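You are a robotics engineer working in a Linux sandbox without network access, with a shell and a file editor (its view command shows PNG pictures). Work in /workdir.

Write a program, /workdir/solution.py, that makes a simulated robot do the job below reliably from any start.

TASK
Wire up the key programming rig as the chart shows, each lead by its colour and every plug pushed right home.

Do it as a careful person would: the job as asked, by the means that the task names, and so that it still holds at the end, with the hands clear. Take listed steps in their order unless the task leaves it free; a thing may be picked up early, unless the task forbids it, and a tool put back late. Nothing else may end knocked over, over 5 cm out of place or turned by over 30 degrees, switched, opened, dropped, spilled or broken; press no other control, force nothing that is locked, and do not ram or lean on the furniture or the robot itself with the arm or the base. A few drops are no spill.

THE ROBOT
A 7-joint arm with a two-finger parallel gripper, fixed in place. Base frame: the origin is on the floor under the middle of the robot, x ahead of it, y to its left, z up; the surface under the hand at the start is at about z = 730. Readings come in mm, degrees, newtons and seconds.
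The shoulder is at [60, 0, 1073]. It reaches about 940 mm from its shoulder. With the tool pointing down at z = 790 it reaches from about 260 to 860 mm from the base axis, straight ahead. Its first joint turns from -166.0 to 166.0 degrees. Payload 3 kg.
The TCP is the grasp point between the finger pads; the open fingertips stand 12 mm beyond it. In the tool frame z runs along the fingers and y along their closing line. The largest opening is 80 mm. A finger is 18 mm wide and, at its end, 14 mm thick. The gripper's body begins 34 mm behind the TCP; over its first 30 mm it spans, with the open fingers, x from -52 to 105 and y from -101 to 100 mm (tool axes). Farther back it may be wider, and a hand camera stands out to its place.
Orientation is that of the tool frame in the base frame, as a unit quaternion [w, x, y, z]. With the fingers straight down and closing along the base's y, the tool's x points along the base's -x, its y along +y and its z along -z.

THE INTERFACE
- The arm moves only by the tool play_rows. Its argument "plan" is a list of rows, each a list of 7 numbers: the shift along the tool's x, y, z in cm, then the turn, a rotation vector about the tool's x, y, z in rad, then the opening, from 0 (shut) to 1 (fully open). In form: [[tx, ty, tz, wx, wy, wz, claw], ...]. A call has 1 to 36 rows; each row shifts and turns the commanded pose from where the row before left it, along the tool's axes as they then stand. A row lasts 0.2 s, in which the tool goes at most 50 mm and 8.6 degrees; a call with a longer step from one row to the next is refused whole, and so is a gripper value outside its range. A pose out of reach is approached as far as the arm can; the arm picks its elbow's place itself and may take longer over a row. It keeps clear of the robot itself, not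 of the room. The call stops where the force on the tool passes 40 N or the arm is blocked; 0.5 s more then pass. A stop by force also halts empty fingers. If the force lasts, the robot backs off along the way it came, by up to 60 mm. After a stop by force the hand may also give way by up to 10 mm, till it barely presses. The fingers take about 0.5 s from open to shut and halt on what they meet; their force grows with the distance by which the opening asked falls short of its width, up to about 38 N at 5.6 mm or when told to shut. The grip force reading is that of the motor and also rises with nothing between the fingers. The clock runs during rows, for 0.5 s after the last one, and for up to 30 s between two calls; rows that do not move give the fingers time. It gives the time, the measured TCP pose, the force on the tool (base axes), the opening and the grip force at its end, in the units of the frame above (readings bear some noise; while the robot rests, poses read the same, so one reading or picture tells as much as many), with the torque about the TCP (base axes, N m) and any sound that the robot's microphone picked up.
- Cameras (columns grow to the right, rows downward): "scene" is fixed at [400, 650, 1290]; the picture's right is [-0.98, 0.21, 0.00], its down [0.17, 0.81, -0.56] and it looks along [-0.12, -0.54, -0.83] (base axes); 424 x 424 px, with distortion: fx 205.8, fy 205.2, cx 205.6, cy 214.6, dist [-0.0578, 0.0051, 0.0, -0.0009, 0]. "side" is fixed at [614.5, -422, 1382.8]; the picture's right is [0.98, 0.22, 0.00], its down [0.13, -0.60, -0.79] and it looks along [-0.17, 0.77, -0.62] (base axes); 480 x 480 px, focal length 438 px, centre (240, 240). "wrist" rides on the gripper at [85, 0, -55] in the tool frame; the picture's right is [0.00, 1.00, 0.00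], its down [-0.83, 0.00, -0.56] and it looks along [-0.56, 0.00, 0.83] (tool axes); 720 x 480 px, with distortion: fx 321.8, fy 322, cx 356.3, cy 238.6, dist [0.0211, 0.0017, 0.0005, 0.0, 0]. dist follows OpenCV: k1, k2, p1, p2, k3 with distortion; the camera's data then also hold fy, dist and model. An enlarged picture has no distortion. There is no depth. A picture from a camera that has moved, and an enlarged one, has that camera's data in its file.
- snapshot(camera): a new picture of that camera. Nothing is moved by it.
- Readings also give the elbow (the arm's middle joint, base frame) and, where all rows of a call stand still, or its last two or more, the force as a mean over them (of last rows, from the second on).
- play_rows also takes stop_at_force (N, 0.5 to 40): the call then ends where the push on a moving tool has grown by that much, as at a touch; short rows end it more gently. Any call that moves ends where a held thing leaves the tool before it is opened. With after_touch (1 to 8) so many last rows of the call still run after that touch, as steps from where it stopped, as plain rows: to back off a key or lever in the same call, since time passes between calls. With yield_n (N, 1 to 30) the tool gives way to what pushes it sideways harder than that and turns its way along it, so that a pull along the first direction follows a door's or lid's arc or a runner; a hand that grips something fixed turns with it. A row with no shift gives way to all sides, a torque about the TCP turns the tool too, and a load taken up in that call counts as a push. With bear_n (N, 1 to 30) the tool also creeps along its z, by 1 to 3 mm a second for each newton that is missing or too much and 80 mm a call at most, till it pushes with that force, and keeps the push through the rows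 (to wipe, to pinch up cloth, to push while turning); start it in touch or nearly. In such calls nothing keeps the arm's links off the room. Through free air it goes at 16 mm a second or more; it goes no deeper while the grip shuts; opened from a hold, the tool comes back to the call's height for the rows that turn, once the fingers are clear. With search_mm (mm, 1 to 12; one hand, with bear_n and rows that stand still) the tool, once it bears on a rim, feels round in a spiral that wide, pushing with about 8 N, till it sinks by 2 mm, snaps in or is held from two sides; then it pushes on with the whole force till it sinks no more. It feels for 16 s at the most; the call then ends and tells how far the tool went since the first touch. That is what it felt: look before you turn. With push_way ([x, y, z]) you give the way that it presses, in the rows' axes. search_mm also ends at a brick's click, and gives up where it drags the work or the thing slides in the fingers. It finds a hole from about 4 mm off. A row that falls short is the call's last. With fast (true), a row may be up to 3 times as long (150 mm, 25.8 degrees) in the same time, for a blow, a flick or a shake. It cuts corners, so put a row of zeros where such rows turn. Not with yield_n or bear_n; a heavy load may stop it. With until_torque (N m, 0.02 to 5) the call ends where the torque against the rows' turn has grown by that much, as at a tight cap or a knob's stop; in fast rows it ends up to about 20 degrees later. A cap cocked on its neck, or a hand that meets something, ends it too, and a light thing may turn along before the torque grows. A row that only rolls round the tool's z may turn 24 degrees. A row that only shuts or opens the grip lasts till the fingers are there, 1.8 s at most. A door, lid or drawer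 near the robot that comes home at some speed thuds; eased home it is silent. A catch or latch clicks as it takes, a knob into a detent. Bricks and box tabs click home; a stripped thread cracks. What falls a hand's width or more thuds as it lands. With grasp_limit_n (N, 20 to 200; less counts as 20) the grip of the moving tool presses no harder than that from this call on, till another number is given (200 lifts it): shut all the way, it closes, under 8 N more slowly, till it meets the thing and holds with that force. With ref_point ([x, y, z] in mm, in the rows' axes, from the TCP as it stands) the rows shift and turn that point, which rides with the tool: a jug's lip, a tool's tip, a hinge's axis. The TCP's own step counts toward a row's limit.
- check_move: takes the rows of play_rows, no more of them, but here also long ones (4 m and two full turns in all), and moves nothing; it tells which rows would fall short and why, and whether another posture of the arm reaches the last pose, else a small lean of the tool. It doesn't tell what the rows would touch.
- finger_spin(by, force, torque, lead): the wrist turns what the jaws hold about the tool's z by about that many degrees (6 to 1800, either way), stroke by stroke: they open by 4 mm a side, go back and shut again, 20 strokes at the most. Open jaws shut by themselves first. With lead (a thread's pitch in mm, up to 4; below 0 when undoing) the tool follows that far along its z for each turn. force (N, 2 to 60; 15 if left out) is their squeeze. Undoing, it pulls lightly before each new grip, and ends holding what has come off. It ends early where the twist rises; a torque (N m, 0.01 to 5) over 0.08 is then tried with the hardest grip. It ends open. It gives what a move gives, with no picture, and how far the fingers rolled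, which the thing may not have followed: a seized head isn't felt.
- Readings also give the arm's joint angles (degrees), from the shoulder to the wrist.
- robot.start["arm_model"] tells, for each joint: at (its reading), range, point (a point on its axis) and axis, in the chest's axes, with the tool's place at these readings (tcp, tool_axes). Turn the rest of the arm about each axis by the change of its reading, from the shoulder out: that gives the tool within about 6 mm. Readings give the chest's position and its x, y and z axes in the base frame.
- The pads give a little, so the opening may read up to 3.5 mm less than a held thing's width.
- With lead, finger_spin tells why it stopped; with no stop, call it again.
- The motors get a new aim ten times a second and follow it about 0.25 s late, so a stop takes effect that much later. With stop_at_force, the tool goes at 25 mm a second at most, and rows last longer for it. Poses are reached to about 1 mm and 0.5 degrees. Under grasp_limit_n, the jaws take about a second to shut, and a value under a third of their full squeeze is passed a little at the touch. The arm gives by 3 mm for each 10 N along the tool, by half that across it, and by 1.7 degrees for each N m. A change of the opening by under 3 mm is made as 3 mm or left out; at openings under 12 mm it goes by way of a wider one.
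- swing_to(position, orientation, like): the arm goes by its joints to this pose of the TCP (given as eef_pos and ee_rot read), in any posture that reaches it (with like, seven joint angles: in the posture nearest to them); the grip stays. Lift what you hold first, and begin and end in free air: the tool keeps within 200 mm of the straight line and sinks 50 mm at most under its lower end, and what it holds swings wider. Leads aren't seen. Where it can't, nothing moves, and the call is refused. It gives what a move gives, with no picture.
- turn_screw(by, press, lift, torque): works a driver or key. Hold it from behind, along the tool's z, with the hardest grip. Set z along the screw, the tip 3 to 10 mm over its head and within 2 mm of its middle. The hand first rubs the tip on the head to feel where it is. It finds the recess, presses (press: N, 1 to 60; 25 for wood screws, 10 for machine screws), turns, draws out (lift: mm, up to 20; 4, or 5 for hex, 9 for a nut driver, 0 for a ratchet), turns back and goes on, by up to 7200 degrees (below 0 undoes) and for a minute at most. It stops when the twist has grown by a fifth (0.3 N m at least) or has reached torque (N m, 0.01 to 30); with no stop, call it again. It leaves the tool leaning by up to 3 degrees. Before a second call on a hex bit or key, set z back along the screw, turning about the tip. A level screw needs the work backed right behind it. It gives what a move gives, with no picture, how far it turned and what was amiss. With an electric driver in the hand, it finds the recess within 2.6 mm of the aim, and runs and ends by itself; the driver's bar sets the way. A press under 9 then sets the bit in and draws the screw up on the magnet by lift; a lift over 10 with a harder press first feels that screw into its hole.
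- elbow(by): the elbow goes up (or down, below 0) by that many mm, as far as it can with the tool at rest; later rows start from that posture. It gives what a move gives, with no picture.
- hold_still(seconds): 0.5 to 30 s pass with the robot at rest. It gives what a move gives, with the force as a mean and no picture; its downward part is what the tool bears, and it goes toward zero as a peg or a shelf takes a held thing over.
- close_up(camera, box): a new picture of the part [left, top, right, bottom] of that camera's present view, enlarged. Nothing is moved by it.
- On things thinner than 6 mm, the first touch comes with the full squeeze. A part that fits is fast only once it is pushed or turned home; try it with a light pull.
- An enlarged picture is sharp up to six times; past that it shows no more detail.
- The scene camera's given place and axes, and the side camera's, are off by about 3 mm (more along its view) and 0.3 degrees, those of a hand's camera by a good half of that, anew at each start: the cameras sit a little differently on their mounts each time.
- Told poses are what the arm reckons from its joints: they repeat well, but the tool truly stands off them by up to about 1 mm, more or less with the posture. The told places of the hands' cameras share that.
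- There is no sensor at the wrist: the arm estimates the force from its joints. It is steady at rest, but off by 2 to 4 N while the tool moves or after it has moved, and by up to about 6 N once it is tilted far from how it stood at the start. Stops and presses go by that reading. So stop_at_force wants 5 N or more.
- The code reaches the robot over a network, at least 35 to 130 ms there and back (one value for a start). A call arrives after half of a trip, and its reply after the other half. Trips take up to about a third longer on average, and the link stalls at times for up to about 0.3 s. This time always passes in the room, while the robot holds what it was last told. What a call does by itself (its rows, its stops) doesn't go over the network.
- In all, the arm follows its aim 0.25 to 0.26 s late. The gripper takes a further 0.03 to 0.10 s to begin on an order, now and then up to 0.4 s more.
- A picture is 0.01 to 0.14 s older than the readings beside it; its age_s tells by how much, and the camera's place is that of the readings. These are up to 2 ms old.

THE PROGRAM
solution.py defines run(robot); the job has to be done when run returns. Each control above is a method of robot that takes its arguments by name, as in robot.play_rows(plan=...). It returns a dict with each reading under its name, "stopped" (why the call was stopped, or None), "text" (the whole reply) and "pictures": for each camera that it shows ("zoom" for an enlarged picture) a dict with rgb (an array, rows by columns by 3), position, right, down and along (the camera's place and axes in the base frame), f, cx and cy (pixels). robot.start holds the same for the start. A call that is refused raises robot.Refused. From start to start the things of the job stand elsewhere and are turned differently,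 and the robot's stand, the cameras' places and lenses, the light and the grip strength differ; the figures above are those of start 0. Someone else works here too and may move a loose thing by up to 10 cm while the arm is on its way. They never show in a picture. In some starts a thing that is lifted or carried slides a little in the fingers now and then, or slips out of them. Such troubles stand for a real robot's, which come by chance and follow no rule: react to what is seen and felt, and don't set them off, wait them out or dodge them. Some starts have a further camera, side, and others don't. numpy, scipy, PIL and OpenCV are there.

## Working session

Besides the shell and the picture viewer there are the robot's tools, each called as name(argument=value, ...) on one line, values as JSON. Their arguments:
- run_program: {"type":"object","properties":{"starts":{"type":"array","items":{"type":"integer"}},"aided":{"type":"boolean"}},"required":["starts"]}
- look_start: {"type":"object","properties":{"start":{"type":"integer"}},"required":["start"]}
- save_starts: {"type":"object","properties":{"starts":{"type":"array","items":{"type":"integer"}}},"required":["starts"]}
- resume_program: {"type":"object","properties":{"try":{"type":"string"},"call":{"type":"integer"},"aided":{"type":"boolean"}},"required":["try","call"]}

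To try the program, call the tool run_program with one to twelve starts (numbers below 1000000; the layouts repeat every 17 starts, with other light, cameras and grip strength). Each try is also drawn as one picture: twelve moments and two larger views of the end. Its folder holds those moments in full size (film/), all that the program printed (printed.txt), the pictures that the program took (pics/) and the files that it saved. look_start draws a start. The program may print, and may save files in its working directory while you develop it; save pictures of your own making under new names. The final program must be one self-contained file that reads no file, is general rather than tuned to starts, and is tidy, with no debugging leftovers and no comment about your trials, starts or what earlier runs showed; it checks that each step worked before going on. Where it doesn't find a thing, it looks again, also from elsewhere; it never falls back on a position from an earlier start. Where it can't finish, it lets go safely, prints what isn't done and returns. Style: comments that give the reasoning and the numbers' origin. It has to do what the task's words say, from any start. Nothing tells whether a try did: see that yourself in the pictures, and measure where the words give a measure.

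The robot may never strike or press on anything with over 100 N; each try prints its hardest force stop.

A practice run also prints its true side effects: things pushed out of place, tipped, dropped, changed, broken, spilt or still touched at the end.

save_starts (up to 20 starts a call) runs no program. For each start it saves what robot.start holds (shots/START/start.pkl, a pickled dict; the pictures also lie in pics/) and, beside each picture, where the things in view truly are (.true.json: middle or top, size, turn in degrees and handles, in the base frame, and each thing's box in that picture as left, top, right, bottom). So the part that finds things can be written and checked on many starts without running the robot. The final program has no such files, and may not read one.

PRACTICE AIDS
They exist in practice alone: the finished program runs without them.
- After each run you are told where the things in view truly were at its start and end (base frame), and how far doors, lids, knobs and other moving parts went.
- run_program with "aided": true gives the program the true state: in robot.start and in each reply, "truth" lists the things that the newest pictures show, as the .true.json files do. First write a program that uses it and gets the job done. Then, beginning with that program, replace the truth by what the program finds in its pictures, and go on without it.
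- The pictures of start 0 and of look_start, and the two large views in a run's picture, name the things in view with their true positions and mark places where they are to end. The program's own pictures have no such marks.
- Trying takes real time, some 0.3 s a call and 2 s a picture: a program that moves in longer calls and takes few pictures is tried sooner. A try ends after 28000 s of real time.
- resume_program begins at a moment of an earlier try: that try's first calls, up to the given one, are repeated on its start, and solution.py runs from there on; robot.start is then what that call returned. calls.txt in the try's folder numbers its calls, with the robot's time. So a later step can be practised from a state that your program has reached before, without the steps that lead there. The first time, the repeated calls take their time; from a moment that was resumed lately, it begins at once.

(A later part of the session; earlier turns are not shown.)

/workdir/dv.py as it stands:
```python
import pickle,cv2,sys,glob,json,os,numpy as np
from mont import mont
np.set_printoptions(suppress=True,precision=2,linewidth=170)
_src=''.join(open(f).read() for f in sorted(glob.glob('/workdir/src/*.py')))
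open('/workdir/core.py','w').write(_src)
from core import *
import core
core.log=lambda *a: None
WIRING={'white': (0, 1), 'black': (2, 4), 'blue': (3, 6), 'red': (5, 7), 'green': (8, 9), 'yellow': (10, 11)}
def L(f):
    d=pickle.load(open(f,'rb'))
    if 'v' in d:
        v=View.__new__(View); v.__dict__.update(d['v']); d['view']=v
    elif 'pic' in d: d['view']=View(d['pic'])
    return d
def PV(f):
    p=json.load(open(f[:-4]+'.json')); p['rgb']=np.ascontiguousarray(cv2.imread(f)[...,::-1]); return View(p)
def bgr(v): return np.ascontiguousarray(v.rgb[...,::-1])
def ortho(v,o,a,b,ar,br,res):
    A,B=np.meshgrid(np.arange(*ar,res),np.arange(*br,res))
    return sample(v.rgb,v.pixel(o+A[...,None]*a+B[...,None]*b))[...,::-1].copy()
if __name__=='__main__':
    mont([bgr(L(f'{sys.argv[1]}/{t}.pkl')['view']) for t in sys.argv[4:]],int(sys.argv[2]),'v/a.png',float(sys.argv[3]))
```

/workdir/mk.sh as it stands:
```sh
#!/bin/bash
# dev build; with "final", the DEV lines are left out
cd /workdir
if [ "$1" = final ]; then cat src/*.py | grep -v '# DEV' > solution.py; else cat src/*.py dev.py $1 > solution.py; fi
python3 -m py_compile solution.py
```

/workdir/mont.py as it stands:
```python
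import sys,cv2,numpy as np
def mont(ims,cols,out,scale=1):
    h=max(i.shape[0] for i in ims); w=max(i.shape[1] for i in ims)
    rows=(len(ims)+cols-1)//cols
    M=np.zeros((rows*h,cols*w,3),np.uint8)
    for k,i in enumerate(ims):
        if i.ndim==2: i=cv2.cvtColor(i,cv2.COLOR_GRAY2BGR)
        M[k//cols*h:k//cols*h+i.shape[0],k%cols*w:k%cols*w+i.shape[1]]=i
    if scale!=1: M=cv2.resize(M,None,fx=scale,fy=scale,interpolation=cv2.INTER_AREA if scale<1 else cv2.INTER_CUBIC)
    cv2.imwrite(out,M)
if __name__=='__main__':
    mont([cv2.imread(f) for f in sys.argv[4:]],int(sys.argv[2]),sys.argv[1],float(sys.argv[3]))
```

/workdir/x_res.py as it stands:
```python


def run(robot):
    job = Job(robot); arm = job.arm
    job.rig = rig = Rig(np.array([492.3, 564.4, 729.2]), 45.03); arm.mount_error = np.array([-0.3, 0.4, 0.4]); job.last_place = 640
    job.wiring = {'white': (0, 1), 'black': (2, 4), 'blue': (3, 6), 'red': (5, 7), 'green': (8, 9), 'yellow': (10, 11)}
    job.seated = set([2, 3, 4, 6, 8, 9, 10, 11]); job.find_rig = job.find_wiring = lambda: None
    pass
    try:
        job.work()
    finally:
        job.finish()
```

```bash
cd /workdir && cat src/a_base.py; ls runs/031_start120 runs/031_start120/film; cat runs/031_start120/printed.txt
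```

```text
"""Wires the key programming rig as its chart shows.

The hand camera finds the rig, reads the chart and maps the leads on the table. Leads are wired in
an order that traps none under another, and those in the way are first set aside. Each plug is
taken by its sides, measured in the fingers, and pushed into its socket until it snaps home. At
the end every plug is looked at and pressed again if it stands out. A step that goes wrong is
followed by a fresh look at the table.

Lengths are in mm and angles in degrees. The sizes of the rig and the plugs are those of the
things themselves; where they stand is found anew each time.
"""
from collections import Counter
from itertools import product

import cv2
import numpy as np
from scipy import ndimage
from scipy.optimize import least_squares
from scipy.spatial import ConvexHull
from scipy.spatial.transform import Rotation

UP = np.array([0.0, 0.0, 1.0])
SHOULDER = np.array([60.0, 0.0, 1073.0])
# The table's rough height; the fit of the rig gives the exact one.
TABLE = 730
# The hand camera's place and its axes (right, down, along) in the tool frame.
CAMERA_PLACE = np.array([85.0, 0.0, -55.0])
CAMERA_AXES = np.array([[0, 1, 0], [-0.8264, 0, -0.5631], [-0.5631, 0, 0.8264]])


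class Trouble(Exception):
    """A step did not work; the message says which."""


def spin(axis, degrees):
    return Rotation.from_euler(axis, degrees, degrees=True).as_matrix()


def heading(degrees):
    return spin("z", degrees)[:, 0]


def wrap(degrees):
    return (degrees + 180.0) % 360.0 - 180.0


def tool_axes(yaw, pitch, lean=0.0):
    """Fingers down, the camera behind them looking along `yaw`; `pitch` swings the tips ahead, `lean` to the left."""
    return spin("z", yaw) @ spin("x", lean) @ spin("y", -pitch) @ np.diag([-1.0, 1.0, -1.0])


class View:
    """A picture with its camera. `o` is the camera's place, the rows of `M` are its axes."""

    def __init__(self, pic):
        self.rgb = pic["rgb"]
        self.o = np.array(pic["position"], float)
        left, _, right = np.linalg.svd(np.array([pic["right"], pic["down"], pic["along"]], float))
        self.M = left @ right
        self.K = np.array([[pic["f"], 0, pic["cx"]], [0, pic.get("fy", pic["f"]), pic["cy"]], [0, 0, 1.0]])
        self.dist = np.array(pic.get("dist", np.zeros(5)), float)

    def pixel(self, points):
        """Where points show; those far outside the view get a pixel outside the picture."""
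        c = (np.asarray(points, float) - self.o) @ self.M.T
        ahead = c[..., 2] > 0.4 * np.linalg.norm(c, axis=-1)
        depth = np.where(ahead, c[..., 2], 1e9)
        x, y = c[..., 0] / depth, c[..., 1] / depth
        r2 = x * x + y * y
        k1, k2, p1, p2, k3 = self.dist
        gain = 1 + r2 * (k1 + r2 * (k2 + r2 * k3))
        col = (x * gain + 2 * p1 * x * y + p2 * (r2 + 2 * x * x)) * self.K[0, 0] + self.K[0, 2]
        row = (y * gain + 2 * p2 * x * y + p1 * (r2 + 2 * y * y)) * self.K[1, 1] + self.K[1, 2]
        return np.where(ahead[..., None], np.stack([col, row], -1), -999.0)

    def rays(self, pixels):
        flat = cv2.undistortPoints(np.asarray(pixels, float).reshape(-1, 1, 2), self.K, self.dist).reshape(-1, 2)
        way = np.c_[flat, np.ones(len(flat))] @ self.M
        return way / np.linalg.norm(way, axis=1, keepdims=True)

    def shows(self, pixels, margin=0):
        rows, cols = self.rgb.shape[:2]
        return np.all((pixels >= margin) & (pixels <= np.array([cols, rows]) - 1 - margin), axis=-1)


def sample(image, pixels):
    """Values of an image at an (a, b, 2) array of pixels; zero outside it."""
    pixels = np.asarray(pixels, np.float32)
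    return cv2.remap(image, pixels[..., 0], pixels[..., 1], cv2.INTER_LINEAR)


def edge_lines(view, ends, inside):
    """Middle, half length vector and outward normal, in pixels, of straight edges (n, 2, 3)."""
    pixels = view.pixel(ends)
    middle, half = pixels.mean(1), (pixels[:, 1] - pixels[:, 0]) / 2
    normal = half[:, ::-1] * [1, -1] / (np.linalg.norm(half, axis=1, keepdims=True) + 1e-9)
    normal *= np.sign(np.sum((middle - view.pixel(inside)) * normal, 1, keepdims=True))
    return middle, half, normal


def edge_profiles(image, middle, half, normal, reach):
    """The picture across each edge, inside first, as the mean along it: (n, 2 reach + 1, channels)."""
    along = np.linspace(-1, 1, 12)[None, :, None, None]
    across = np.arange(-reach, reach + 1)[None, None, :, None]
    pixels = middle[:, None, None] + along * half[:, None, None] + across * normal[:, None, None]
    values = sample(image, pixels.reshape(-1, 2 * reach + 1, 2))
    return values.reshape(len(middle), 12, 2 * reach + 1, -1).mean(1)


def peak(response):
    """Place of each row's maximum from the row's middle, to a fraction of a pixel, and its height."""
    rows = np.arange(len(response))
    top = np.clip(response.argmax(1), 1, response.shape[1] - 2)
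    before, at, after = (response[rows, top + k] for k in (-1, 0, 1))
    shift = np.clip((after - before) / 2 / np.maximum(2 * at - before - after, 1e-6), -1, 1)
    return top + shift - (response.shape[1] - 1) / 2, at


def light_to_dark(profiles):
    return -ndimage.gaussian_filter1d(profiles.min(2), 1.2, axis=1, order=1, mode="nearest")


def fit_outline(views, outline, place, axes, reaches, spread, contrast=light_to_dark):
    """Moves a thing until its edges lie on those in the pictures: its place, axes and the edges' misses.

    outline(eye) gives the edges (n, 2, 3) that show from `eye` and a point inside each, in the
    thing's own frame. `spread` is how far it may be from the given pose (three times mm, three
    times degrees). The search narrows through `reaches` (mm). A miss is 1 mm at most.
    """
    def posed(x, points):
        return place + (x[:3] + Rotation.from_rotvec(x[3:], degrees=True).apply(points.reshape(-1, 3))
                        ).reshape(points.shape) @ axes.T

    x = np.zeros(6)
    for reach in reaches:
        seen = []
        for view in views:
            eye = Rotation.from_rotvec(x[3:], degrees=True).inv().apply((view.o - place) @ axes - x[:3])
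            ends, inside = outline(eye) if callable(outline) else outline[view]
            middle, half, normal = edge_lines(view, posed(x, ends), posed(x, inside))
            scale = view.K[0, 0] / ((posed(x, ends).mean((0, 1)) - view.o) @ view.M[2])
            profiles = edge_profiles(view.rgb.astype(np.float32), middle, half, normal, int(reach * scale) + 3)
            offset, height = peak(contrast(profiles))
            # An edge of under 1.5 grey levels a pixel is grain.
            seen.append((view, ends, inside, middle + offset[:, None] * normal, scale,
                         (height > 1.5) & view.shows(middle, 4)))
        clear = np.concatenate([entry[-1] for entry in seen])

        def misses(x):
            result = []
            for view, ends, inside, found, scale, _ in seen:
                middle, _, normal = edge_lines(view, posed(x, ends), posed(x, inside))
                result.append(np.sum((found - middle) * normal, 1) / scale)
            return np.concatenate(result)

        def cost(x):
            miss = misses(x)[clear] / (reach / 6)
            return np.r_[np.sign(miss) * np.sqrt(np.log1p(miss ** 2)), x / spread]

        x = least_squares(cost, x, x_scale=np.minimum(spread, 1)).x
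    turned = axes @ Rotation.from_rotvec(x[3:], degrees=True).as_matrix()
    return place + axes @ x[:3], turned, np.where(clear, np.minimum(np.abs(misses(x)), 1), 1)


def after_row(place, axes, row):
    return place + axes @ row[:3] * 10, axes @ Rotation.from_rotvec(row[3:6]).as_matrix()


def bearing(place):
    return np.degrees(np.arctan2(place[1] - SHOULDER[1], place[0] - SHOULDER[0]))


class Arm:
    """Moves given as (place, yaw, pitch) in the base frame, and the hand camera."""

    def __init__(self, robot):
        self.robot = robot
        self.state = robot.start
        self.claw = min(1.0, self.state["opening"] / 80)
        self.aim, self.aim_axes = self.place, self.axes
        self.mount_error = np.zeros(3)
        self.heard = ""
        self.lens = View(robot.start["pictures"]["wrist"])

    @property
    def place(self):
        return np.array(self.state["eef_pos"], float)

    @property
    def axes(self):
        w, x, y, z = self.state["ee_rot"]
        return Rotation.from_quat([x, y, z, w]).as_matrix()

    @property
    def force(self):
        return np.array(self.state["force"], float)

    @property
    def pose(self):
        """The commanded pose."""
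        yaw = np.degrees(np.arctan2(-self.aim_axes[0, 1], self.aim_axes[1, 1]))
        return self.aim, yaw, np.degrees(np.arctan2(-self.aim_axes[2, 0], -self.aim_axes[2, 2]))

    def rows(self, poses, step, lean):
        """Rows from the commanded pose through `poses`, at most `step` mm and 8 degrees each.

        The hand turns the way that never points it back at the shoulder, where the last joint ends.
        The robot rounds what it is sent, so each row is rounded here and the next makes up for it.
        """
        marks = [np.r_[place, bearing(place) + wrap(yaw - bearing(place)), pitch]
                 for place, yaw, pitch in (self.pose, *poses)]
        place, axes, rows = self.aim, self.aim_axes, []
        for start, goal in zip(marks, marks[1:]):
            way = goal - start
            count = int(np.ceil(max(np.linalg.norm(way[:3]) / step, np.linalg.norm(way[3:]) / 7.5, 1)))
            for mark in np.linspace(start, goal, count + 1)[1:]:
                turn = Rotation.from_matrix(axes.T @ tool_axes(*mark[3:], lean)).as_rotvec()
                turn *= min(1, 0.145 / (np.linalg.norm(turn) + 1e-9))
                rows.append(np.r_[np.round((mark[:3] - place) @ axes / 10, 2), np.round(turn, 3), self.claw].tolist())
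                place, axes = after_row(place, axes, rows[-1])
        return rows

    def play(self, rows, **options):
        """Runs rows and keeps track of the commanded pose. True if all of them were reached."""
        self.heard = ""
        for first in range(0, len(rows), 36):
            part = rows[first:first + 36]
            self.state = self.robot.play_rows(plan=part, **options)
            self.heard += " ".join(line for line in self.state["text"].splitlines() if line.startswith("heard"))
            if self.state["stopped"] or "out of reach" in self.state["text"]:
                self.aim, self.aim_axes = self.place, self.axes
                return False
            for row in part:
                self.aim, self.aim_axes = after_row(self.aim, self.aim_axes, row)
        return True

    def move(self, *poses, step=45, lean=0, **options):
        return self.play(self.rows(poses, step, lean), **options)

    def rise(self, by, **options):
        place, yaw, pitch = self.pose
        return self.move((place + by * UP, yaw, pitch), **options)

    def fly(self, *poses, **options):
        """A move through free air. After a stop the commanded pose is only roughly known; here the readings correct it."""
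        reached = self.move(*poses, **options)
        if np.linalg.norm(self.place - self.aim) > 2:
            log("  resync", self.place - self.aim)  # DEV
            self.aim = self.place
            reached = reached and self.move(poses[-1], **options)
        return reached

    def straighten(self):
        """Brings the elbow back over the line to the hand, since it drifts aside from move to move."""
        place, yaw, pitch = self.pose
        x, y, z, w = Rotation.from_matrix(tool_axes(yaw, pitch)).as_quat()
        way = bearing(place)
        try:
            self.state = self.robot.swing_to(position=np.round(place, 1).tolist(), orientation=[w, x, y, z],
                                             like=[way, 10, 0, 120, 0, 70, wrap(way - yaw)])
            self.aim, self.aim_axes = np.round(place, 1), tool_axes(yaw, pitch)
            if self.state["stopped"]:
                self.aim, self.aim_axes = self.place, self.axes
            rep(self, "swing")  # DEV
        except self.robot.Refused:
            log("swing refused")  # DEV
            self.state = self.robot.elbow(by=200)

    def grip(self, opening, **options):
        self.claw = float(opening) / 80
        self.play([[0, 0, 0, 0, 0, 0, self.claw]], **options)

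    def look(self, at=None, zoom=1):
        """A hand-camera view, enlarged `zoom` times about the point `at`."""
        if zoom == 1:
            view = View(self.robot.snapshot(camera="wrist")["pictures"]["wrist"])
        else:
            size = np.array(self.lens.rgb.shape[1::-1])
            half = size / zoom / 2
            middle = np.clip(self.camera().pixel(at), half, size - half)
            box = [int(round(x)) for x in (*(middle - half), *(middle + half))]
            view = View(self.robot.close_up(camera="wrist", box=box)["pictures"]["zoom"])
        view.o = view.o + self.axes @ self.mount_error
        return view

    def camera(self):
        """The hand camera as it stands now, without taking a picture."""
        self.lens.o = self.place + self.axes @ (CAMERA_PLACE + self.mount_error)
        self.lens.M = CAMERA_AXES @ self.axes.T
        return self.lens
runs/031_start120:
calls.txt
film
film.png
pics
printed.txt
solution.py

runs/031_start120/film:
00_0s.png
01_41s.png
02_76s.png
03_118s.png
04_166s.png
05_242s.png
06_339s.png
07_490s.png
08_677s.png
09_791s.png
10_924s.png
11_1079s.png
the fingers did not get hold of the blue plug
the blue plug had to be pulled into the open
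the way with the blue lead is blocked
the way with the blue lead is blocked
the way with the blue lead is blocked
the way with the blue lead is blocked
the fingers did not get hold of the blue cord
the way with the blue lead is blocked
the way with the blue lead is blocked
the fingers did not get hold of the blue cord
the way with the blue lead is blocked
the way with the blue lead is blocked
the way with the blue lead is blocked
the way with the blue lead is blocked
the way with the blue lead is blocked
the way with the blue lead is blocked
```

```bash
cd /workdir && cat t59.py; python3 t59.py runs/031_start120 437 3; cat src/d_plan.py; cat src/c_plug.py
```

```text
from dv import *
r=sys.argv[1]; fs=sorted(glob.glob(r+'/pics/*_wrist.png')); fs=[f for f in fs if int(os.path.basename(f)[:3])>=int(sys.argv[2])][::int(sys.argv[3])][:12]
ims=[]
for f in fs:
    im=cv2.imread(f); cv2.putText(im,os.path.basename(f),(5,470),0,.9,(255,0,255),2); ims.append(im)
mont(ims,4,'v/a.png',.55)


# A lead that is set aside has its plugs this far to either side of its place and this far from the rig.
ASIDE_HALF, ASIDE_OUT = 25, 95


def overlap(first, second, margin):
    return np.maximum(0, np.minimum(first[1], second[1]) - np.maximum(first[0], second[0]) + margin)


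def plan(loose, zones, places, asides=2):
    """The cheapest way to wire the loose leads: (cost, steps), a step being (colour, place or None).

    `loose` gives the stretch along the rig that each loose lead lies on, `zones` the stretch
    between each lead's sockets. A wired lead hangs out over the table and would trap whatever
    lies under it, so leads in the way are first set aside at one of `places`. Costs are
    millimetres of overlap; setting a lead aside counts as 25, and more if it is far.
    """
    if not loose:
        return 0, []
    rests = {colour: {name: span for name, span in loose.items() if name != colour} for colour in loose}
    # A finger beside a plug needs 20 mm up to the next cord.
    trapped = {colour: sum(overlap(zones[colour], span, 20) for span in rests[colour].values()) for colour in loose}
    free = [colour for colour in loose if trapped[colour] == 0]
    options = []
    for colour in free[:1] or sorted(loose, key=trapped.get)[:2]:
        cost, steps = plan(rests[colour], zones, places, asides)
        options.append((cost + trapped[colour], [(colour, None)] + steps))
    spans = np.array([places - ASIDE_HALF - BODY[1], places + ASIDE_HALF + BODY[1]])
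    for colour in loose if asides and not free else []:
        taken = list(rests[colour].values()) + [zones[name] for name in zones if name not in loose]
        costs = 25 + 2 * sum(overlap(spans, span, 20) for span in taken) + np.abs(places - np.mean(loose[colour])) / 25
        # For each lead that this one is in the way of, the best place that clears it, with 10 mm to spare if there is room.
        for index in {np.argmin(costs + overlap(spans, zones[name], 20) + overlap(spans, zones[name], 30) / 5)
                      for name in rests[colour] if overlap(zones[name], loose[colour], 20) > 0}:
            if costs[index] < 120:
                cost, steps = plan({**loose, colour: spans[:, index]}, zones, places, asides - 1)
                options.append((cost + costs[index], [(colour, places[index])] + steps))
    return min(options, key=lambda option: option[0])


class Scene:
    """The loose plugs and the cords, put together from views along the rig."""

    def __init__(self, grounds):
        self.rig, self.points, self.cell = grounds[0].rig, grounds[0].points, grounds[0].cell
        off = np.array([np.where(ground.seen, np.abs(Ground.U - self.rig.local(ground.view.o)[0]), 1e4)
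                        for ground in grounds])
        self.seen = off.min(0) < 1e4
        self.masks, self.plugs = {}, {}
        for colour in TIPS:
            joined = np.choose(off.argmin(0), [ground.maps[colour] for ground in grounds])
            self.masks[colour] = cv2.blur(joined, (3, 3)) > 0.45
            # A plug shows best in the view that is most nearly over it.
            ranked = sorted(((plug.score - distance[self.cell(plug.middle)] / 1500, plug)
                             for ground, distance in zip(grounds, off) for plug in ground.plugs(colour)),
                            key=lambda entry: -entry[0])
            self.plugs[colour] = []
            for _, plug in ranked:
                if not plug.among(self.plugs[colour]):
                    self.plugs[colour].append(plug)

    def lead(self, colour, plugs=()):
        """The cells that a lead covers: those that hang together with its plugs, or else the longest thin piece."""
        mask = self.masks[colour]
        pieces = ndimage.label(cv2.dilate(mask.astype(np.uint8), np.ones((9, 9))))[0] * mask
        thin = mask & ~ndimage.binary_dilation(thick(mask), iterations=4)
        own = [pieces[self.cell(plug.middle)] for plug in plugs] or [np.bincount(pieces[thin], minlength=1).argmax()]
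        return np.isin(pieces, own) & mask

    def turning(self, plug):
        """By how many degrees a plug's cord bends counterclockwise, as far as it can be followed: 250 mm at most."""
        ridge = cv2.GaussianBlur(self.masks[plug.colour].astype(np.float32), (0, 0), 1.5)
        point, yaw, turns = plug.middle - 34 * heading(plug.yaw), plug.yaw + 180, np.arange(-40, 41, 5)
        for _ in range(50):
            # Looking 15 mm ahead bridges the gap where another cord crosses.
            ahead = point + np.multiply.outer(np.arange(3, 16, 3), [heading(yaw + turn) for turn in turns])
            score = ridge[self.cell(ahead)].mean(0) - np.abs(turns) / 300
            if score.max() < 0.15:
                break
            yaw += turns[score.argmax()]
            point = point + 5 * heading(yaw)
        return yaw - plug.yaw - 180

    def span(self, colour, plugs):
        """The stretch along the rig that a lead covers, as far out as wired leads reach (180 mm)."""
        along = np.r_[Ground.U[self.lead(colour, plugs) & (Ground.D < 180)],
                      [self.rig.local(plug.middle)[0] for plug in plugs]]
        return along.min(), along.max()

    def free_spot(self, colour, start, last_place):
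        """A place near `start` with room for a plug of this colour and for the fingers beside it."""
        distance = np.linalg.norm((self.points - start)[..., :2], axis=-1)
        things = np.any([mask for name, mask in self.masks.items() if name != colour], 0) | ~self.seen
        things |= thick(self.masks[colour]) & (distance > 20)
        cost = 60 * cv2.blur(things.astype(np.float32), (64, 70)) + distance / 60
        cost[(Ground.D < 115) | (Ground.D > TABLE_EDGE - 70) | (Ground.U < 0) | (Ground.U > last_place)] = np.inf
        best = np.unravel_index(cost.argmin(), cost.shape)
        return self.rig.point(Ground.U[best], Ground.D[best], BODY[2])


# Length of each lead's metal tips in mm.
TIPS = {"white": 9, "blue": 13, "black": 10, "red": 10, "yellow": 14, "green": 30}
# Half the length, width and height of a plug's body, and the radius of its edges.
BODY, ROUND = np.array([16.0, 8.6, 7.6]), 2.7


def table_colour(view, rig):
    """The median colour of the table in front of the rig, which measures this picture's light."""
    u, d = np.meshgrid(np.arange(-50, 750, 4.0), np.arange(30, 280, 4.0))
    pixels = view.pixel(rig.point(u, d, 0))
    return np.median(sample(view.rgb, pixels)[view.shows(pixels)], 0)


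def likeness(rgb, table):
    """For each lead colour, how much each pixel looks like it (0 to 1).

    Log ratios to the table's colour take out exposure and colour cast; each limit lies about
    halfway between the lead's colour and the nearest other one.
    """
    r, g, b = np.moveaxis(np.log((rgb.astype(np.float32) + 10) / (table + 10).astype(np.float32)), -1, 0)

    def over(value, limit, width):
        return np.clip((value - limit) / width + 0.5, 0, 1)

    grey = over(b - g, 0.11, 0.1) * over(0.48, b - g, 0.1) * over(0.33, g - r, 0.1)
    # Glare bleaches yellow, but leaves it lighter than the table and richer in green.
    bleached = over(g, 0.07, 0.08) * over(2 * g - r - b, 0.17, 0.14)
    return {"red": over(r - g, 0.1, 0.1) * over(r + b - 2 * g, 0.3, 0.2),
            "green": over(g - r, 0.5, 0.3) * over(0.2, b - g, 0.2),
            "blue": over(b - g, 0.5, 0.15),
            "yellow": np.maximum(over(g - b, 0.25, 0.25) * over(g, -0.5, 0.3), bleached) * over(0.3, np.abs(r - g), 0.1),
            "white": grey * over(0.03, r - g, 0.1) * over(g, -0.2, 0.2),
            # Beside a table whose red is overexposed, black looks reddish.
            "black": grey * over(0.13, r - g, 0.1) * over(-0.4, g, 0.2)}


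class Plug:
    """A plug on the table: its body's middle, the way its tip points, and how well it matched."""

    def __init__(self, colour, middle, yaw, score):
        self.colour, self.middle, self.yaw, self.score = colour, middle, yaw, score

    def near(self, others, distance):
        return [other for other in others if np.linalg.norm(other.middle - self.middle) < distance]

    def among(self, others):
        """Whether its middle lies in one of the others, which makes it a second match of the same plug."""
        return any(np.all(np.abs((self.middle - other.middle) @ spin("z", other.yaw))[:2] < (28, 13)) for other in others)


def plug_scores(view, like, middles, yaws):
    """How well a plug lying at each pose explains a likeness picture: 1 at best."""
    body = [[x, y, 0] for x in (-14, -9, -3, 3, 9, 14) for y in (-6.5, 0, 6.5)]
    neck = [[x, y, 0] for x, y in ((-19, -2), (-19, 2), (-23, 0), (-27, 0), (-31, 0), (-36, 0))]
    # Just outside the body: x, y and the outward direction.
    rim = np.array([[x, 10.5 * s, 0, s] for x in (-12, -6, 0, 6, 12) for s in (-1, 1)]
                   + [[18, y, 1, 0] for y in (-7, -3, 3, 7)]
                   + [[x, 8 * s, -1, 0] for x in (-19, -26, -33) for s in (-1, 1)])
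    axes = spin("z", np.reshape(yaws, (-1, 1)))
    eye = np.einsum("ni,nij->nj", view.o - middles, axes)
    # The outline runs along the foot of the sides that face the camera and along the top of the others.
    level = np.where(eye[:, :2] @ rim[:, 2:].T > 0, -BODY[2], BODY[2]) * 0.8
    around = np.concatenate([np.broadcast_to(rim[:, :2], level.shape + (2,)), level[..., None]], -1)

    def mean(points):
        return sample(like, view.pixel(middles[:, None] + points @ axes.transpose(0, 2, 1))).mean(1)

    return 0.75 * mean(np.array(body, float)) + 0.25 * mean(np.array(neck, float)) - 1.3 * mean(around)


def settle_plug(view, like, colour, middle, yaws):
    """The best matching plug near `middle`, by a search that narrows in three rounds."""
    for step, turn in ((3, 0), (1.2, 3), (0.4, 1)):
        x, y, yaw = (grid.ravel() for grid in np.meshgrid(*[np.arange(-2, 3) * step] * 2, yaws if turn == 0 else
                                                          yaws + np.arange(-3, 4) * turn))
        middles = middle + np.c_[x, y, 0 * x]
        scores = plug_scores(view, like, middles, yaw)
        middle, yaws = middles[scores.argmax()], yaw[scores.argmax()]
    return Plug(colour, middle, yaws, scores.max())


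def tail_score(view, like, plug):
    """How plainly a cord leaves the plug's back, in any direction within 30 degrees."""
    fan = [[plug.middle - 22 * heading(plug.yaw) - length * heading(plug.yaw + turn) for length in range(10, 27, 4)]
           for turn in range(-30, 31, 5)]
    return sample(like, view.pixel(np.array(fan))).mean(1).max()


def thick(mask):
    """The parts of a map that are 9 mm wide or more: plugs and boxes, but not the 4 mm cords."""
    disc = cv2.getStructuringElement(cv2.MORPH_ELLIPSE, (9, 9))
    return cv2.morphologyEx(mask.astype(np.uint8), cv2.MORPH_OPEN, disc) > 0


class Ground:
    """The table in front of the rig as one hand-camera view shows it, in cells of 1 mm."""

    U, D = np.meshgrid(np.arange(-200, 800.0), np.arange(0, TABLE_EDGE))

    def __init__(self, view, rig):
        self.view, self.rig = view, rig
        self.table = table_colour(view, rig)
        self.likes = likeness(cv2.GaussianBlur(view.rgb, (0, 0), 0.7), self.table)
        self.points = rig.point(self.U, self.D, 5)
        pixels = view.pixel(self.points)
        # The fingers fill the picture from 14.5 degrees below its middle on.
        sight = (self.points - view.o) @ view.M.T
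        self.seen = view.shows(pixels) & (sight[..., 1] < 0.258 * sight[..., 2])
        self.maps = {colour: sample(like, pixels) * self.seen for colour, like in self.likes.items()}
        # A black cord takes on the table's hue. It still is a far darker line than any shadow (a log ratio of 0.5).
        light = sample(np.log(view.rgb[..., 1].astype(np.float32) + 10), pixels)
        lines = cv2.morphologyEx(light, cv2.MORPH_BLACKHAT, np.ones((11, 11))) * self.seen
        others = np.max([cv2.blur(self.maps[name], (3, 3)) for name in TIPS if name != "black"], 0) > 0.45
        lines[ndimage.binary_dilation(others, iterations=3)] = 0
        self.maps["black"] = np.maximum(self.maps["black"], np.minimum(lines, 1))
        self.busy = np.max(list(self.maps.values()), 0)

    def plugs(self, colour):
        """The plugs of this colour that lie in the view, best match first."""
        # A plug fills a square of 13 mm, of which a cord fills a third; only a box fills one of 51 mm.
        full = cv2.blur(self.maps[colour], (13, 13))
        boxes = cv2.dilate((cv2.blur(self.busy, (51, 51)) > 0.88).astype(np.uint8), np.ones((51, 51)))
        spots = np.argwhere((full > 0.62) & (boxes == 0))
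        full, found, plugs = cv2.blur(full, (11, 11)), [], []
        while len(spots):
            spot = spots[full[tuple(spots.T)].argmax()]
            spots = spots[np.linalg.norm(spots - spot, axis=1) > 12]
            middle = self.rig.point(self.U[tuple(spot)], self.D[tuple(spot)], BODY[2])
            like = self.likes[colour]
            plug = settle_plug(self.view, like, colour, middle, np.arange(0, 360, 15.0))
            # A shiny tip can pass for the neck, but not for the cord.
            reverse = settle_plug(self.view, like, colour, plug.middle, np.array([plug.yaw + 180]))
            found.append(max(plug, reverse, key=lambda plug: plug.score + 0.3 * tail_score(self.view, like, plug)))
        for plug in sorted(found, key=lambda plug: -plug.score):
            ends = [self.cell(plug.middle + x * heading(plug.yaw)) for x in (-30, 0, 12)]
            # The foot of a case can pass for a poor match, and so can the edge of a box.
            u, d, _ = self.rig.local(plug.middle)
            good = plug.score > (0.5 if d > 25 else 0.7) and u > BOXES - 12
            if good and all(self.seen[end] for end in ends) and not plug.among(plugs):
                plugs.append(plug)
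        return plugs

    def room(self, plug=None):
        """How far each cell is from the nearest solid thing other than `plug`; below 0 inside one."""
        busy = self.busy > 0.5
        if plug is not None:
            x, y, _ = np.moveaxis((self.points - plug.middle) @ spin("z", plug.yaw), -1, 0)
            busy &= (np.abs(y) > BODY[1] + 3) | (np.abs(x) > 30)
        solid = thick(busy).astype(np.uint8)
        # Metal tips take on the colours round them, so they are drawn in from where their plugs lie.
        for other in (other for colour in TIPS for other in self.plugs(colour) if plug is None or not other.among([plug])):
            tip = np.array([[x, y, 0] for x in range(TIPS[other.colour]) for y in range(-2, 3)]) + [BODY[0], 0, 0]
            solid[self.cell(other.middle + tip @ spin("z", other.yaw).T)] = 1
        return cv2.distanceTransform(1 - solid, cv2.DIST_L2, 3) - cv2.distanceTransform(solid, cv2.DIST_L2, 3)

    def cords(self, colour):
        """Points on the cords of this colour, 5 mm apart at most, and the way the cord runs at each."""
        ground = self.maps[colour]
        du, dd = (ndimage.gaussian_filter(ground, 1.2, order=order) for order in ((0, 1), (1, 0)))
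        # Doubling the slope's angle makes the two edges of a cord agree.
        across = ndimage.gaussian_filter((du - 1j * dd) ** 2, 4)
        plain = np.abs(across) > 0.7 * ndimage.gaussian_filter(du ** 2 + dd ** 2, 4)
        ridge = ndimage.gaussian_filter(ground, 1.5)
        on = plain & (ridge > 0.55) & (ridge == ndimage.maximum_filter(ridge, 3)) & ~thick(ground > 0.5)
        return self.points[on], self.rig.yaw + np.degrees(np.angle(across[on])) / 2

    def cell(self, points):
        u, d, _ = np.moveaxis(self.rig.local(points), -1, 0)
        return (np.clip(np.round(d), 0, len(self.U) - 1).astype(int),
                np.clip(np.round(u - self.U[0, 0]), 0, self.U.shape[1] - 1).astype(int))


def plug_outline(eye, body=BODY):
    """The silhouette of a plug's rounded body from `eye`, as short edges, leaving out where the cord leaves."""
    corners = (body - ROUND) * np.array([[x, y, z] for x in (-1, 1) for y in (-1, 1) for z in (-1, 1)])
    rays = corners - eye
    flat = (rays / -(rays @ eye)[:, None]) @ np.linalg.svd(eye[None])[2][1:].T
    hull = corners[ConvexHull(flat).vertices]
    sides = np.roll(hull, -1, 0) - hull
    normals = np.cross(sides, hull - eye)
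    normals *= np.sign(np.sum(normals * hull, 1, keepdims=True)) / np.linalg.norm(normals, axis=1, keepdims=True)
    marks = []
    for corner, side, normal, before in zip(hull, sides, normals, np.roll(normals, 1, 0)):
        count = int(np.linalg.norm(np.cross(side, eye)) / np.linalg.norm(eye) / 1.5) + 1
        marks += [(corner + side * (k + 0.5) / count, normal) for k in range(count)]
        if normal @ before < 0.7:
            marks += [(corner, normal * share + before * (1 - share)) for share in (0.33, 0.67)]
    core, normal = np.array(marks).transpose(1, 0, 2)
    normal /= np.linalg.norm(normal, axis=1, keepdims=True)
    points = core + ROUND * normal
    along = np.cross(normal, points - eye)
    along *= 0.35 / np.linalg.norm(along, axis=1, keepdims=True)
    free = (points[:, 0] > 0) | (np.abs(points[:, 1]) > 4.6)
    return np.stack([points - along, points + along], 1)[free], core[free]


def any_step(profiles):
    return np.linalg.norm(ndimage.gaussian_filter1d(profiles, 1.2, axis=1, order=1, mode="nearest"), axis=2)


def search_outline(views, place, axes, shifts, axis="z", turns=(0,), body=BODY):
    """Where a plug's outline lies best on the pictures' edges: (score from 0 to 1, shift, turn).

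    The shifts from the given pose are all those that three lists of steps along the plug's axes
    make up; the turns are in degrees about its `axis`.
    """
    shifts = np.array(list(product(*shifts))) @ axes.T
    scores = np.zeros((len(turns), len(shifts)))
    for view in views:
        rgb = view.rgb.astype(np.float32)
        slope = [ndimage.gaussian_filter(rgb, (2, 2, 0), order=order) for order in ((0, 1, 0), (1, 0, 0))]
        for score, turn in zip(scores, turns):
            turned = axes @ spin(axis, turn)
            ends, inside = (place + points @ turned.T for points in plug_outline((view.o - place) @ turned, body))
            normal = edge_lines(view, ends, inside)[2]
            pixels = view.pixel(ends.mean(1) + shifts[:, None])
            step = np.linalg.norm(sum(sample(slope[k], pixels) * normal[:, k, None] for k in (0, 1)), axis=2)
            # Edges across the plug are few, but they alone tell where it is along its length.
            weight = 1 + 2 * np.abs(normal[:, 1])
            score += ((step / (step + 4)) @ weight / weight.sum() - abs(turn) / 1000) / len(views)
    turn, shift = np.unravel_index(scores.argmax(), scores.shape)
    return scores.max(), shifts[shift], turns[turn]


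def fit_lying(views, plug):
    """A plug within 5 mm and 12 degrees of where it was seen, by its outline alone; None if there is none."""
    steps = np.arange(-5, 5.1, 0.5), np.arange(-5, 5.1, 0.5), [0]
    score, shift, turn = search_outline(views, plug.middle, spin("z", plug.yaw), steps, "z", range(-12, 13, 2))
    log("  by outline", score, shift, turn)  # DEV
    # A whole outline scores about 0.8, a bare table 0.2, and part of another plug up to 0.6.
    return Plug(plug.colour, plug.middle + shift, plug.yaw + turn, score) if score > 0.67 else None


def fit_held(views, place, axes, body):
    """The pose of a plug between the pads, near the given one, and the share of its outline that shows.

    The views and the pose are in the tool frame. The plug's edges stay put from view to view and
    those of the background do not. The pads leave the plug free only to slide and tip in their
    plane, so that plane is searched first.
    """
    steps = np.arange(-10, 10.1, 0.5), (-0.3, 0, 0.3), np.arange(-7, 7.1, 0.5)
    _, shift, tip = search_outline(views, place, axes, steps, "y", range(-24, 25, 2), body)
    place, axes, misses = fit_outline(views, lambda eye: plug_outline(eye, body), place + shift, axes @ spin("y", tip),
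                                      [0.7, 0.4, 0.3], [3, 3, 3, 0.3, 6, 0.3], any_step)
    return place, axes, np.mean(misses < 0.2)


def colour_shares(view, table, middle, axes):
    """How much a plug at this pose looks like each lead colour, on its top or its back: either may glare."""
    faces = np.array([list(product((-8, -4, 0, 4, 8), (-4, -2, 2, 4), [BODY[2]])),
                      list(product([-BODY[0]], (-7, -6, 6, 7), (-4, -2, 0, 2, 4)))])
    likes = likeness(sample(view.rgb, view.pixel(middle + faces @ axes.T)), table)
    return {colour: like.mean(1).max() for colour, like in likes.items()}


# A plug that is right home has its middle this far from the front of its case.
HOME = 15


def fit_seated(view, rig, socket, colour):
    """How far a plug stands out from being home in a socket; None if no plug of this colour is in it."""
    home, axes = rig.point(SOCKETS[socket], HOME, SOCKET_HEIGHT), spin("z", rig.yaw)
    steps = np.arange(-TIPS[colour] - 3, 1.6, 0.25), np.arange(-1.5, 1.6, 0.25), [0]
    # A plug with a round tip may sit on its side.
    score, shift, _ = search_outline([view], home, axes, steps, "x", range(-45, 91, 45))
    share = colour_shares(view, table_colour(view, rig), home + shift, axes)[colour]
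    log("  seated", socket, "out", -shift @ rig.into, "score", score, "colour", share)  # DEV
    return -shift @ rig.into if score > 0.4 and share > 0.3 else None
```

View /workdir/v/a.png

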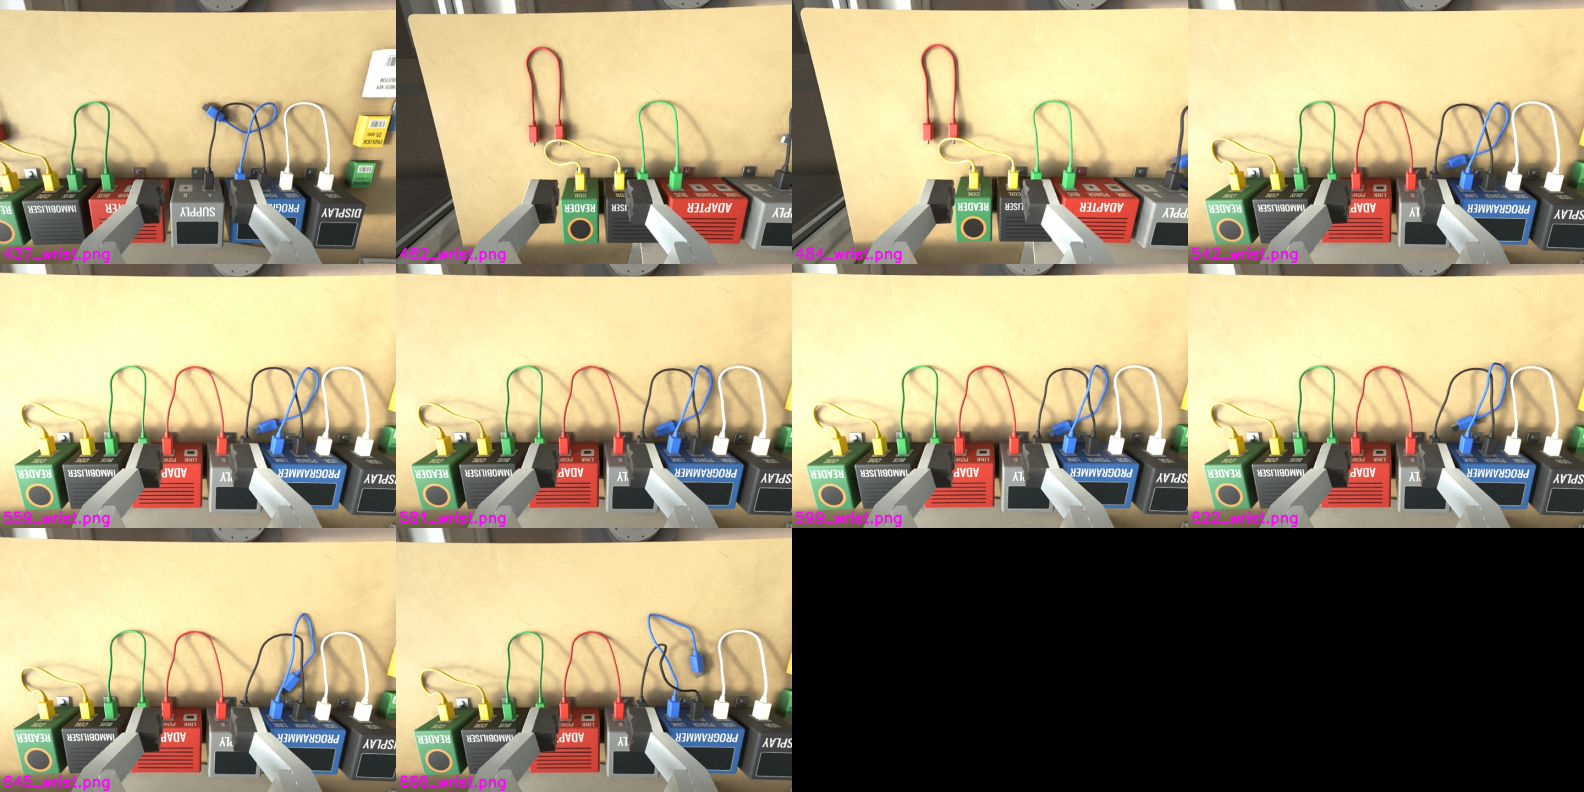

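```bash
cd /workdir && ls runs/031_start120/pics | grep wrist.png | tr '\n' ' '; python3 t59.py runs/031_start120 0 5; sed -n 385,460p runs/031_start120/calls.txt | cut -c1-200
```

```text
000_wrist.png 002_wrist.png 008_wrist.png 010_wrist.png 012_wrist.png 017_wrist.png 020_wrist.png 022_wrist.png 040_wrist.png 058_wrist.png 060_wrist.png 063_wrist.png 102_wrist.png 135_wrist.png 137_wrist.png 140_wrist.png 160_wrist.png 174_wrist.png 176_wrist.png 178_wrist.png 214_wrist.png 245_wrist.png 247_wrist.png 250_wrist.png 282_wrist.png 307_wrist.png 309_wrist.png 311_wrist.png 338_wrist.png 366_wrist.png 368_wrist.png 370_wrist.png 391_wrist.png 393_wrist.png 395_wrist.png 437_wrist.png 456_wrist.png 459_wrist.png 462_wrist.png 480_wrist.png 482_wrist.png 484_wrist.png 514_wrist.png 540_wrist.png 542_wrist.png 544_wrist.png 557_wrist.png 559_wrist.png 561_wrist.png 579_wrist.png 581_wrist.png 583_wrist.png 597_wrist.png 599_wrist.png 602_wrist.png 620_wrist.png 622_wrist.png 624_wrist.png 641_wrist.png 645_wrist.png 648_wrist.png 664_wrist.png 666_wrist.png 669_wrist.png 385 604.1 s play_rows
386 605.4 s play_rows
387 606.6 s play_rows
388 607.7 s play_rows
389 608.9 s play_rows
390 609.9 s play_rows
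391 611.2 s play_rows
392 613.3 s play_rows
393 613.4 s snapshot
394 615.5 s swing_to
395 619.4 s play_rows
396 619.5 s close_up
397 623.7 s play_rows
398 623.8 s close_up
399 627.5 s play_rows
400 630.1 s play_rows
401 631.0 s play_rows
402 633.3 s play_rows
403 637.7 s play_rows
404 639.1 s play_rows
405 641.5 s play_rows
406 642.6 s play_rows
407 643.6 s play_rows
408 649.8 s play_rows
409 651.9 s play_rows
410 652.7 s play_rows
411 652.7 s snapshot
412 655.4 s play_rows
413 656.9 s play_rows
414 656.9 s snapshot
415 658.8 s play_rows
416 659.6 s play_rows
417 659.6 s snapshot
418 663.1 s swing_to
419 666.3 s play_rows
420 666.4 s close_up
421 670.0 s play_rows
422 670.1 s close_up
423 674.4 s play_rows
424 676.8 s play_rows
425 677.7 s play_rows
426 679.7 s play_rows
427 683.1 s play_rows
428 685.3 s play_rows
429 686.5 s play_rows
430 687.9 s play_rows
431 694.1 s play_rows
432 696.8 s play_rows
433 697.6 s play_rows
434 697.7 s snapshot
435 700.3 s play_rows
436 700.3 s snapshot
437 702.2 s play_rows
438 702.2 s snapshot
439 706.4 s swing_to
440 707.9 s play_rows
441 708.0 s close_up
442 710.3 s play_rows
443 712.7 s play_rows
444 713.6 s play_rows
445 713.7 s close_up
446 729.2 s play_rows
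447 732.6 s play_rows
448 735.1 s hold_still
449 740.5 s play_rows
450 741.2 s play_rows
451 741.3 s close_up
452 742.4 s play_rows
453 742.5 s close_up
454 743.9 s close_up
455 745.0 s play_rows
456 746.2 s play_rows
457 747.1 s play_rows
458 748.7 s play_rows
459 750.0 s play_rows
460 751.4 s play_rows
```

View /workdir/v/a.png

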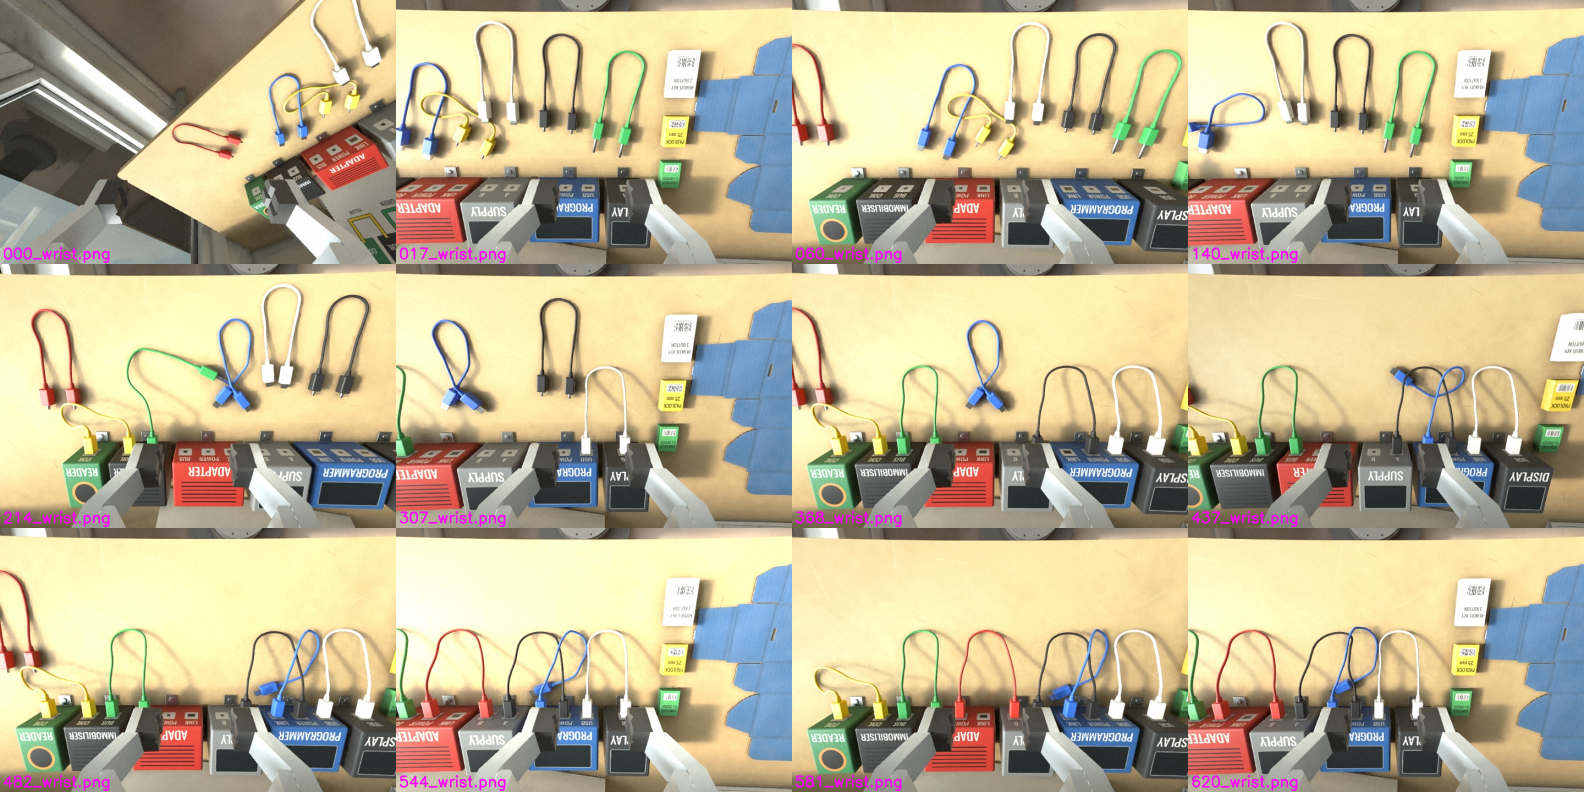

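```bash
cd /workdir && cat res.py; cat lg.sh; grep -n "SOCKETS =\|BOXES =\|TABLE_EDGE =\|SOCKET_HEIGHT =" src/*.py; sed -n 335,385p runs/031_start120/calls.txt | tr '\n' ';'; ls runs | tail -25 | tr '\n' ' '
```

```text
# builds solution.py to go on from a moment of a run: res.py RUN TIME [code before the loop]
import re,sys,os
run,t=sys.argv[1],float(sys.argv[2]); seated=set()
for l in open(f'runs/{run}/log.txt'):
    m=re.match(r'rig \[(.*?)\] (\S+) \w+ \[(.*?)\] last (\d+)',l)
    if m: rig=m
    m=re.search(r'\] t ([\d.]+) real',l)
    if m and float(m[1])>t: break
    m=re.match(r'socket (\d+)',l)
    if m: k=int(m[1])
    if 'snap' in l: seated.add(k)
open('x_res.py','w').write(f'''

def run(robot):
    job = Job(robot); arm = job.arm
    job.rig = rig = Rig(np.array({list(map(float,rig[1].split()))}), {rig[2]}); arm.mount_error = np.array({list(map(float,rig[3].split()))}); job.last_place = {rig[4]}
    job.wiring = {{'white': (0, 1), 'black': (2, 4), 'blue': (3, 6), 'red': (5, 7), 'green': (8, 9), 'yellow': (10, 11)}}
    job.seated = set({sorted(seated)}); job.find_rig = job.find_wiring = lambda: None
    {sys.argv[3] if len(sys.argv)>3 else "pass"}
    try:
        job.work()
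    finally:
        job.finish()
''')
os.system('./mk.sh x_res.py'); print(sorted(seated),[l.strip() for l in open(f'runs/{run}/calls.txt') if abs(float(l.split()[1])-t)<0.3])
#!/bin/bash
# short form of a run's log
grep -vE "^   \[|  down e|  push|^socket|^   state" runs/$1/log.txt | sed -E "s/^plan \{[^}]*\}/plan/; s/'//g; s/ +/ /g" | cut -c1-${2:-200}
src/b_rig.py:36:SOCKETS = np.array([0, 70, 112, 154, 210.4, 252.4, 308.9, 350.9, 392.9, 452.1, 494.1, 565.2])
src/b_rig.py:37:SOCKET_HEIGHT = 42.4
src/b_rig.py:39:TABLE_EDGE = 280
src/b_rig.py:41:BOXES = -50
335 521.6 s close_up;336 524.4 s play_rows;337 526.8 s play_rows;338 527.7 s play_rows;339 534.6 s play_rows;340 535.8 s play_rows;341 537.2 s play_rows;342 538.1 s play_rows;343 539.7 s play_rows;344 540.6 s play_rows;345 541.4 s play_rows;346 542.4 s play_rows;347 548.5 s play_rows;348 550.3 s play_rows;349 550.3 s snapshot;350 553.0 s play_rows;351 553.0 s snapshot;352 554.9 s play_rows;353 554.9 s snapshot;354 558.4 s swing_to;355 561.0 s play_rows;356 561.0 s close_up;357 563.6 s play_rows;358 565.9 s play_rows;359 566.9 s play_rows;360 566.9 s close_up;361 578.6 s play_rows;362 579.4 s play_rows;363 579.4 s close_up;364 580.6 s play_rows;365 580.6 s close_up;366 582.2 s close_up;367 583.6 s play_rows;368 584.7 s play_rows;369 585.6 s play_rows;370 587.2 s play_rows;371 588.5 s play_rows;372 589.7 s play_rows;373 590.5 s play_rows;374 591.2 s play_rows;375 592.4 s play_rows;376 594.1 s play_rows;377 595.5 s play_rows;378 595.5 s close_up;379 597.5 s play_rows;380 597.5 s close_up;381 598.9 s close_up;382 600.2 s play_rows;383 601.4 s play_rows;384 602.5 s play_rows;385 604.1 s play_rows;029_start56 029_start59 029_start60 029_start63 029_start65 029_start66 030_start102 030_start103 030_start104 030_start105 030_start106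 030_start107 030_start108 030_start109 030_start110 030_start111 030_start112 030_start113 031_start114 031_start115 031_start116 031_start117 031_start118 031_start120 031_start122 
```

```bash
cd /workdir && cat dv.py; python3 - <<'E'
import sys; sys.argv=['x']
from dv import *
fs=['391','393','395','437','459','482']
ims=[]
for f in fs:
    im=cv2.imread(f'runs/031_start120/pics/{f}_wrist.png'); cv2.putText(im,f,(5,470),0,.9,(255,0,255),2); ims.append(im)
mont(ims,3,'v/a.png',.75)
E
```

```text
import pickle,cv2,sys,glob,json,os,numpy as np
from mont import mont
np.set_printoptions(suppress=True,precision=2,linewidth=170)
_src=''.join(open(f).read() for f in sorted(glob.glob('/workdir/src/*.py')))
open('/workdir/core.py','w').write(_src)
from core import *
import core
core.log=lambda *a: None
WIRING={'white': (0, 1), 'black': (2, 4), 'blue': (3, 6), 'red': (5, 7), 'green': (8, 9), 'yellow': (10, 11)}
def L(f):
    d=pickle.load(open(f,'rb'))
    if 'v' in d:
        v=View.__new__(View); v.__dict__.update(d['v']); d['view']=v
    elif 'pic' in d: d['view']=View(d['pic'])
    return d
def PV(f):
    p=json.load(open(f[:-4]+'.json')); p['rgb']=np.ascontiguousarray(cv2.imread(f)[...,::-1]); return View(p)
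def bgr(v): return np.ascontiguousarray(v.rgb[...,::-1])
def ortho(v,o,a,b,ar,br,res):
    A,B=np.meshgrid(np.arange(*ar,res),np.arange(*br,res))
    return sample(v.rgb,v.pixel(o+A[...,None]*a+B[...,None]*b))[...,::-1].copy()
if __name__=='__main__':
    mont([bgr(L(f'{sys.argv[1]}/{t}.pkl')['view']) for t in sys.argv[4:]],int(sys.argv[2]),'v/a.png',float(sys.argv[3]))
```

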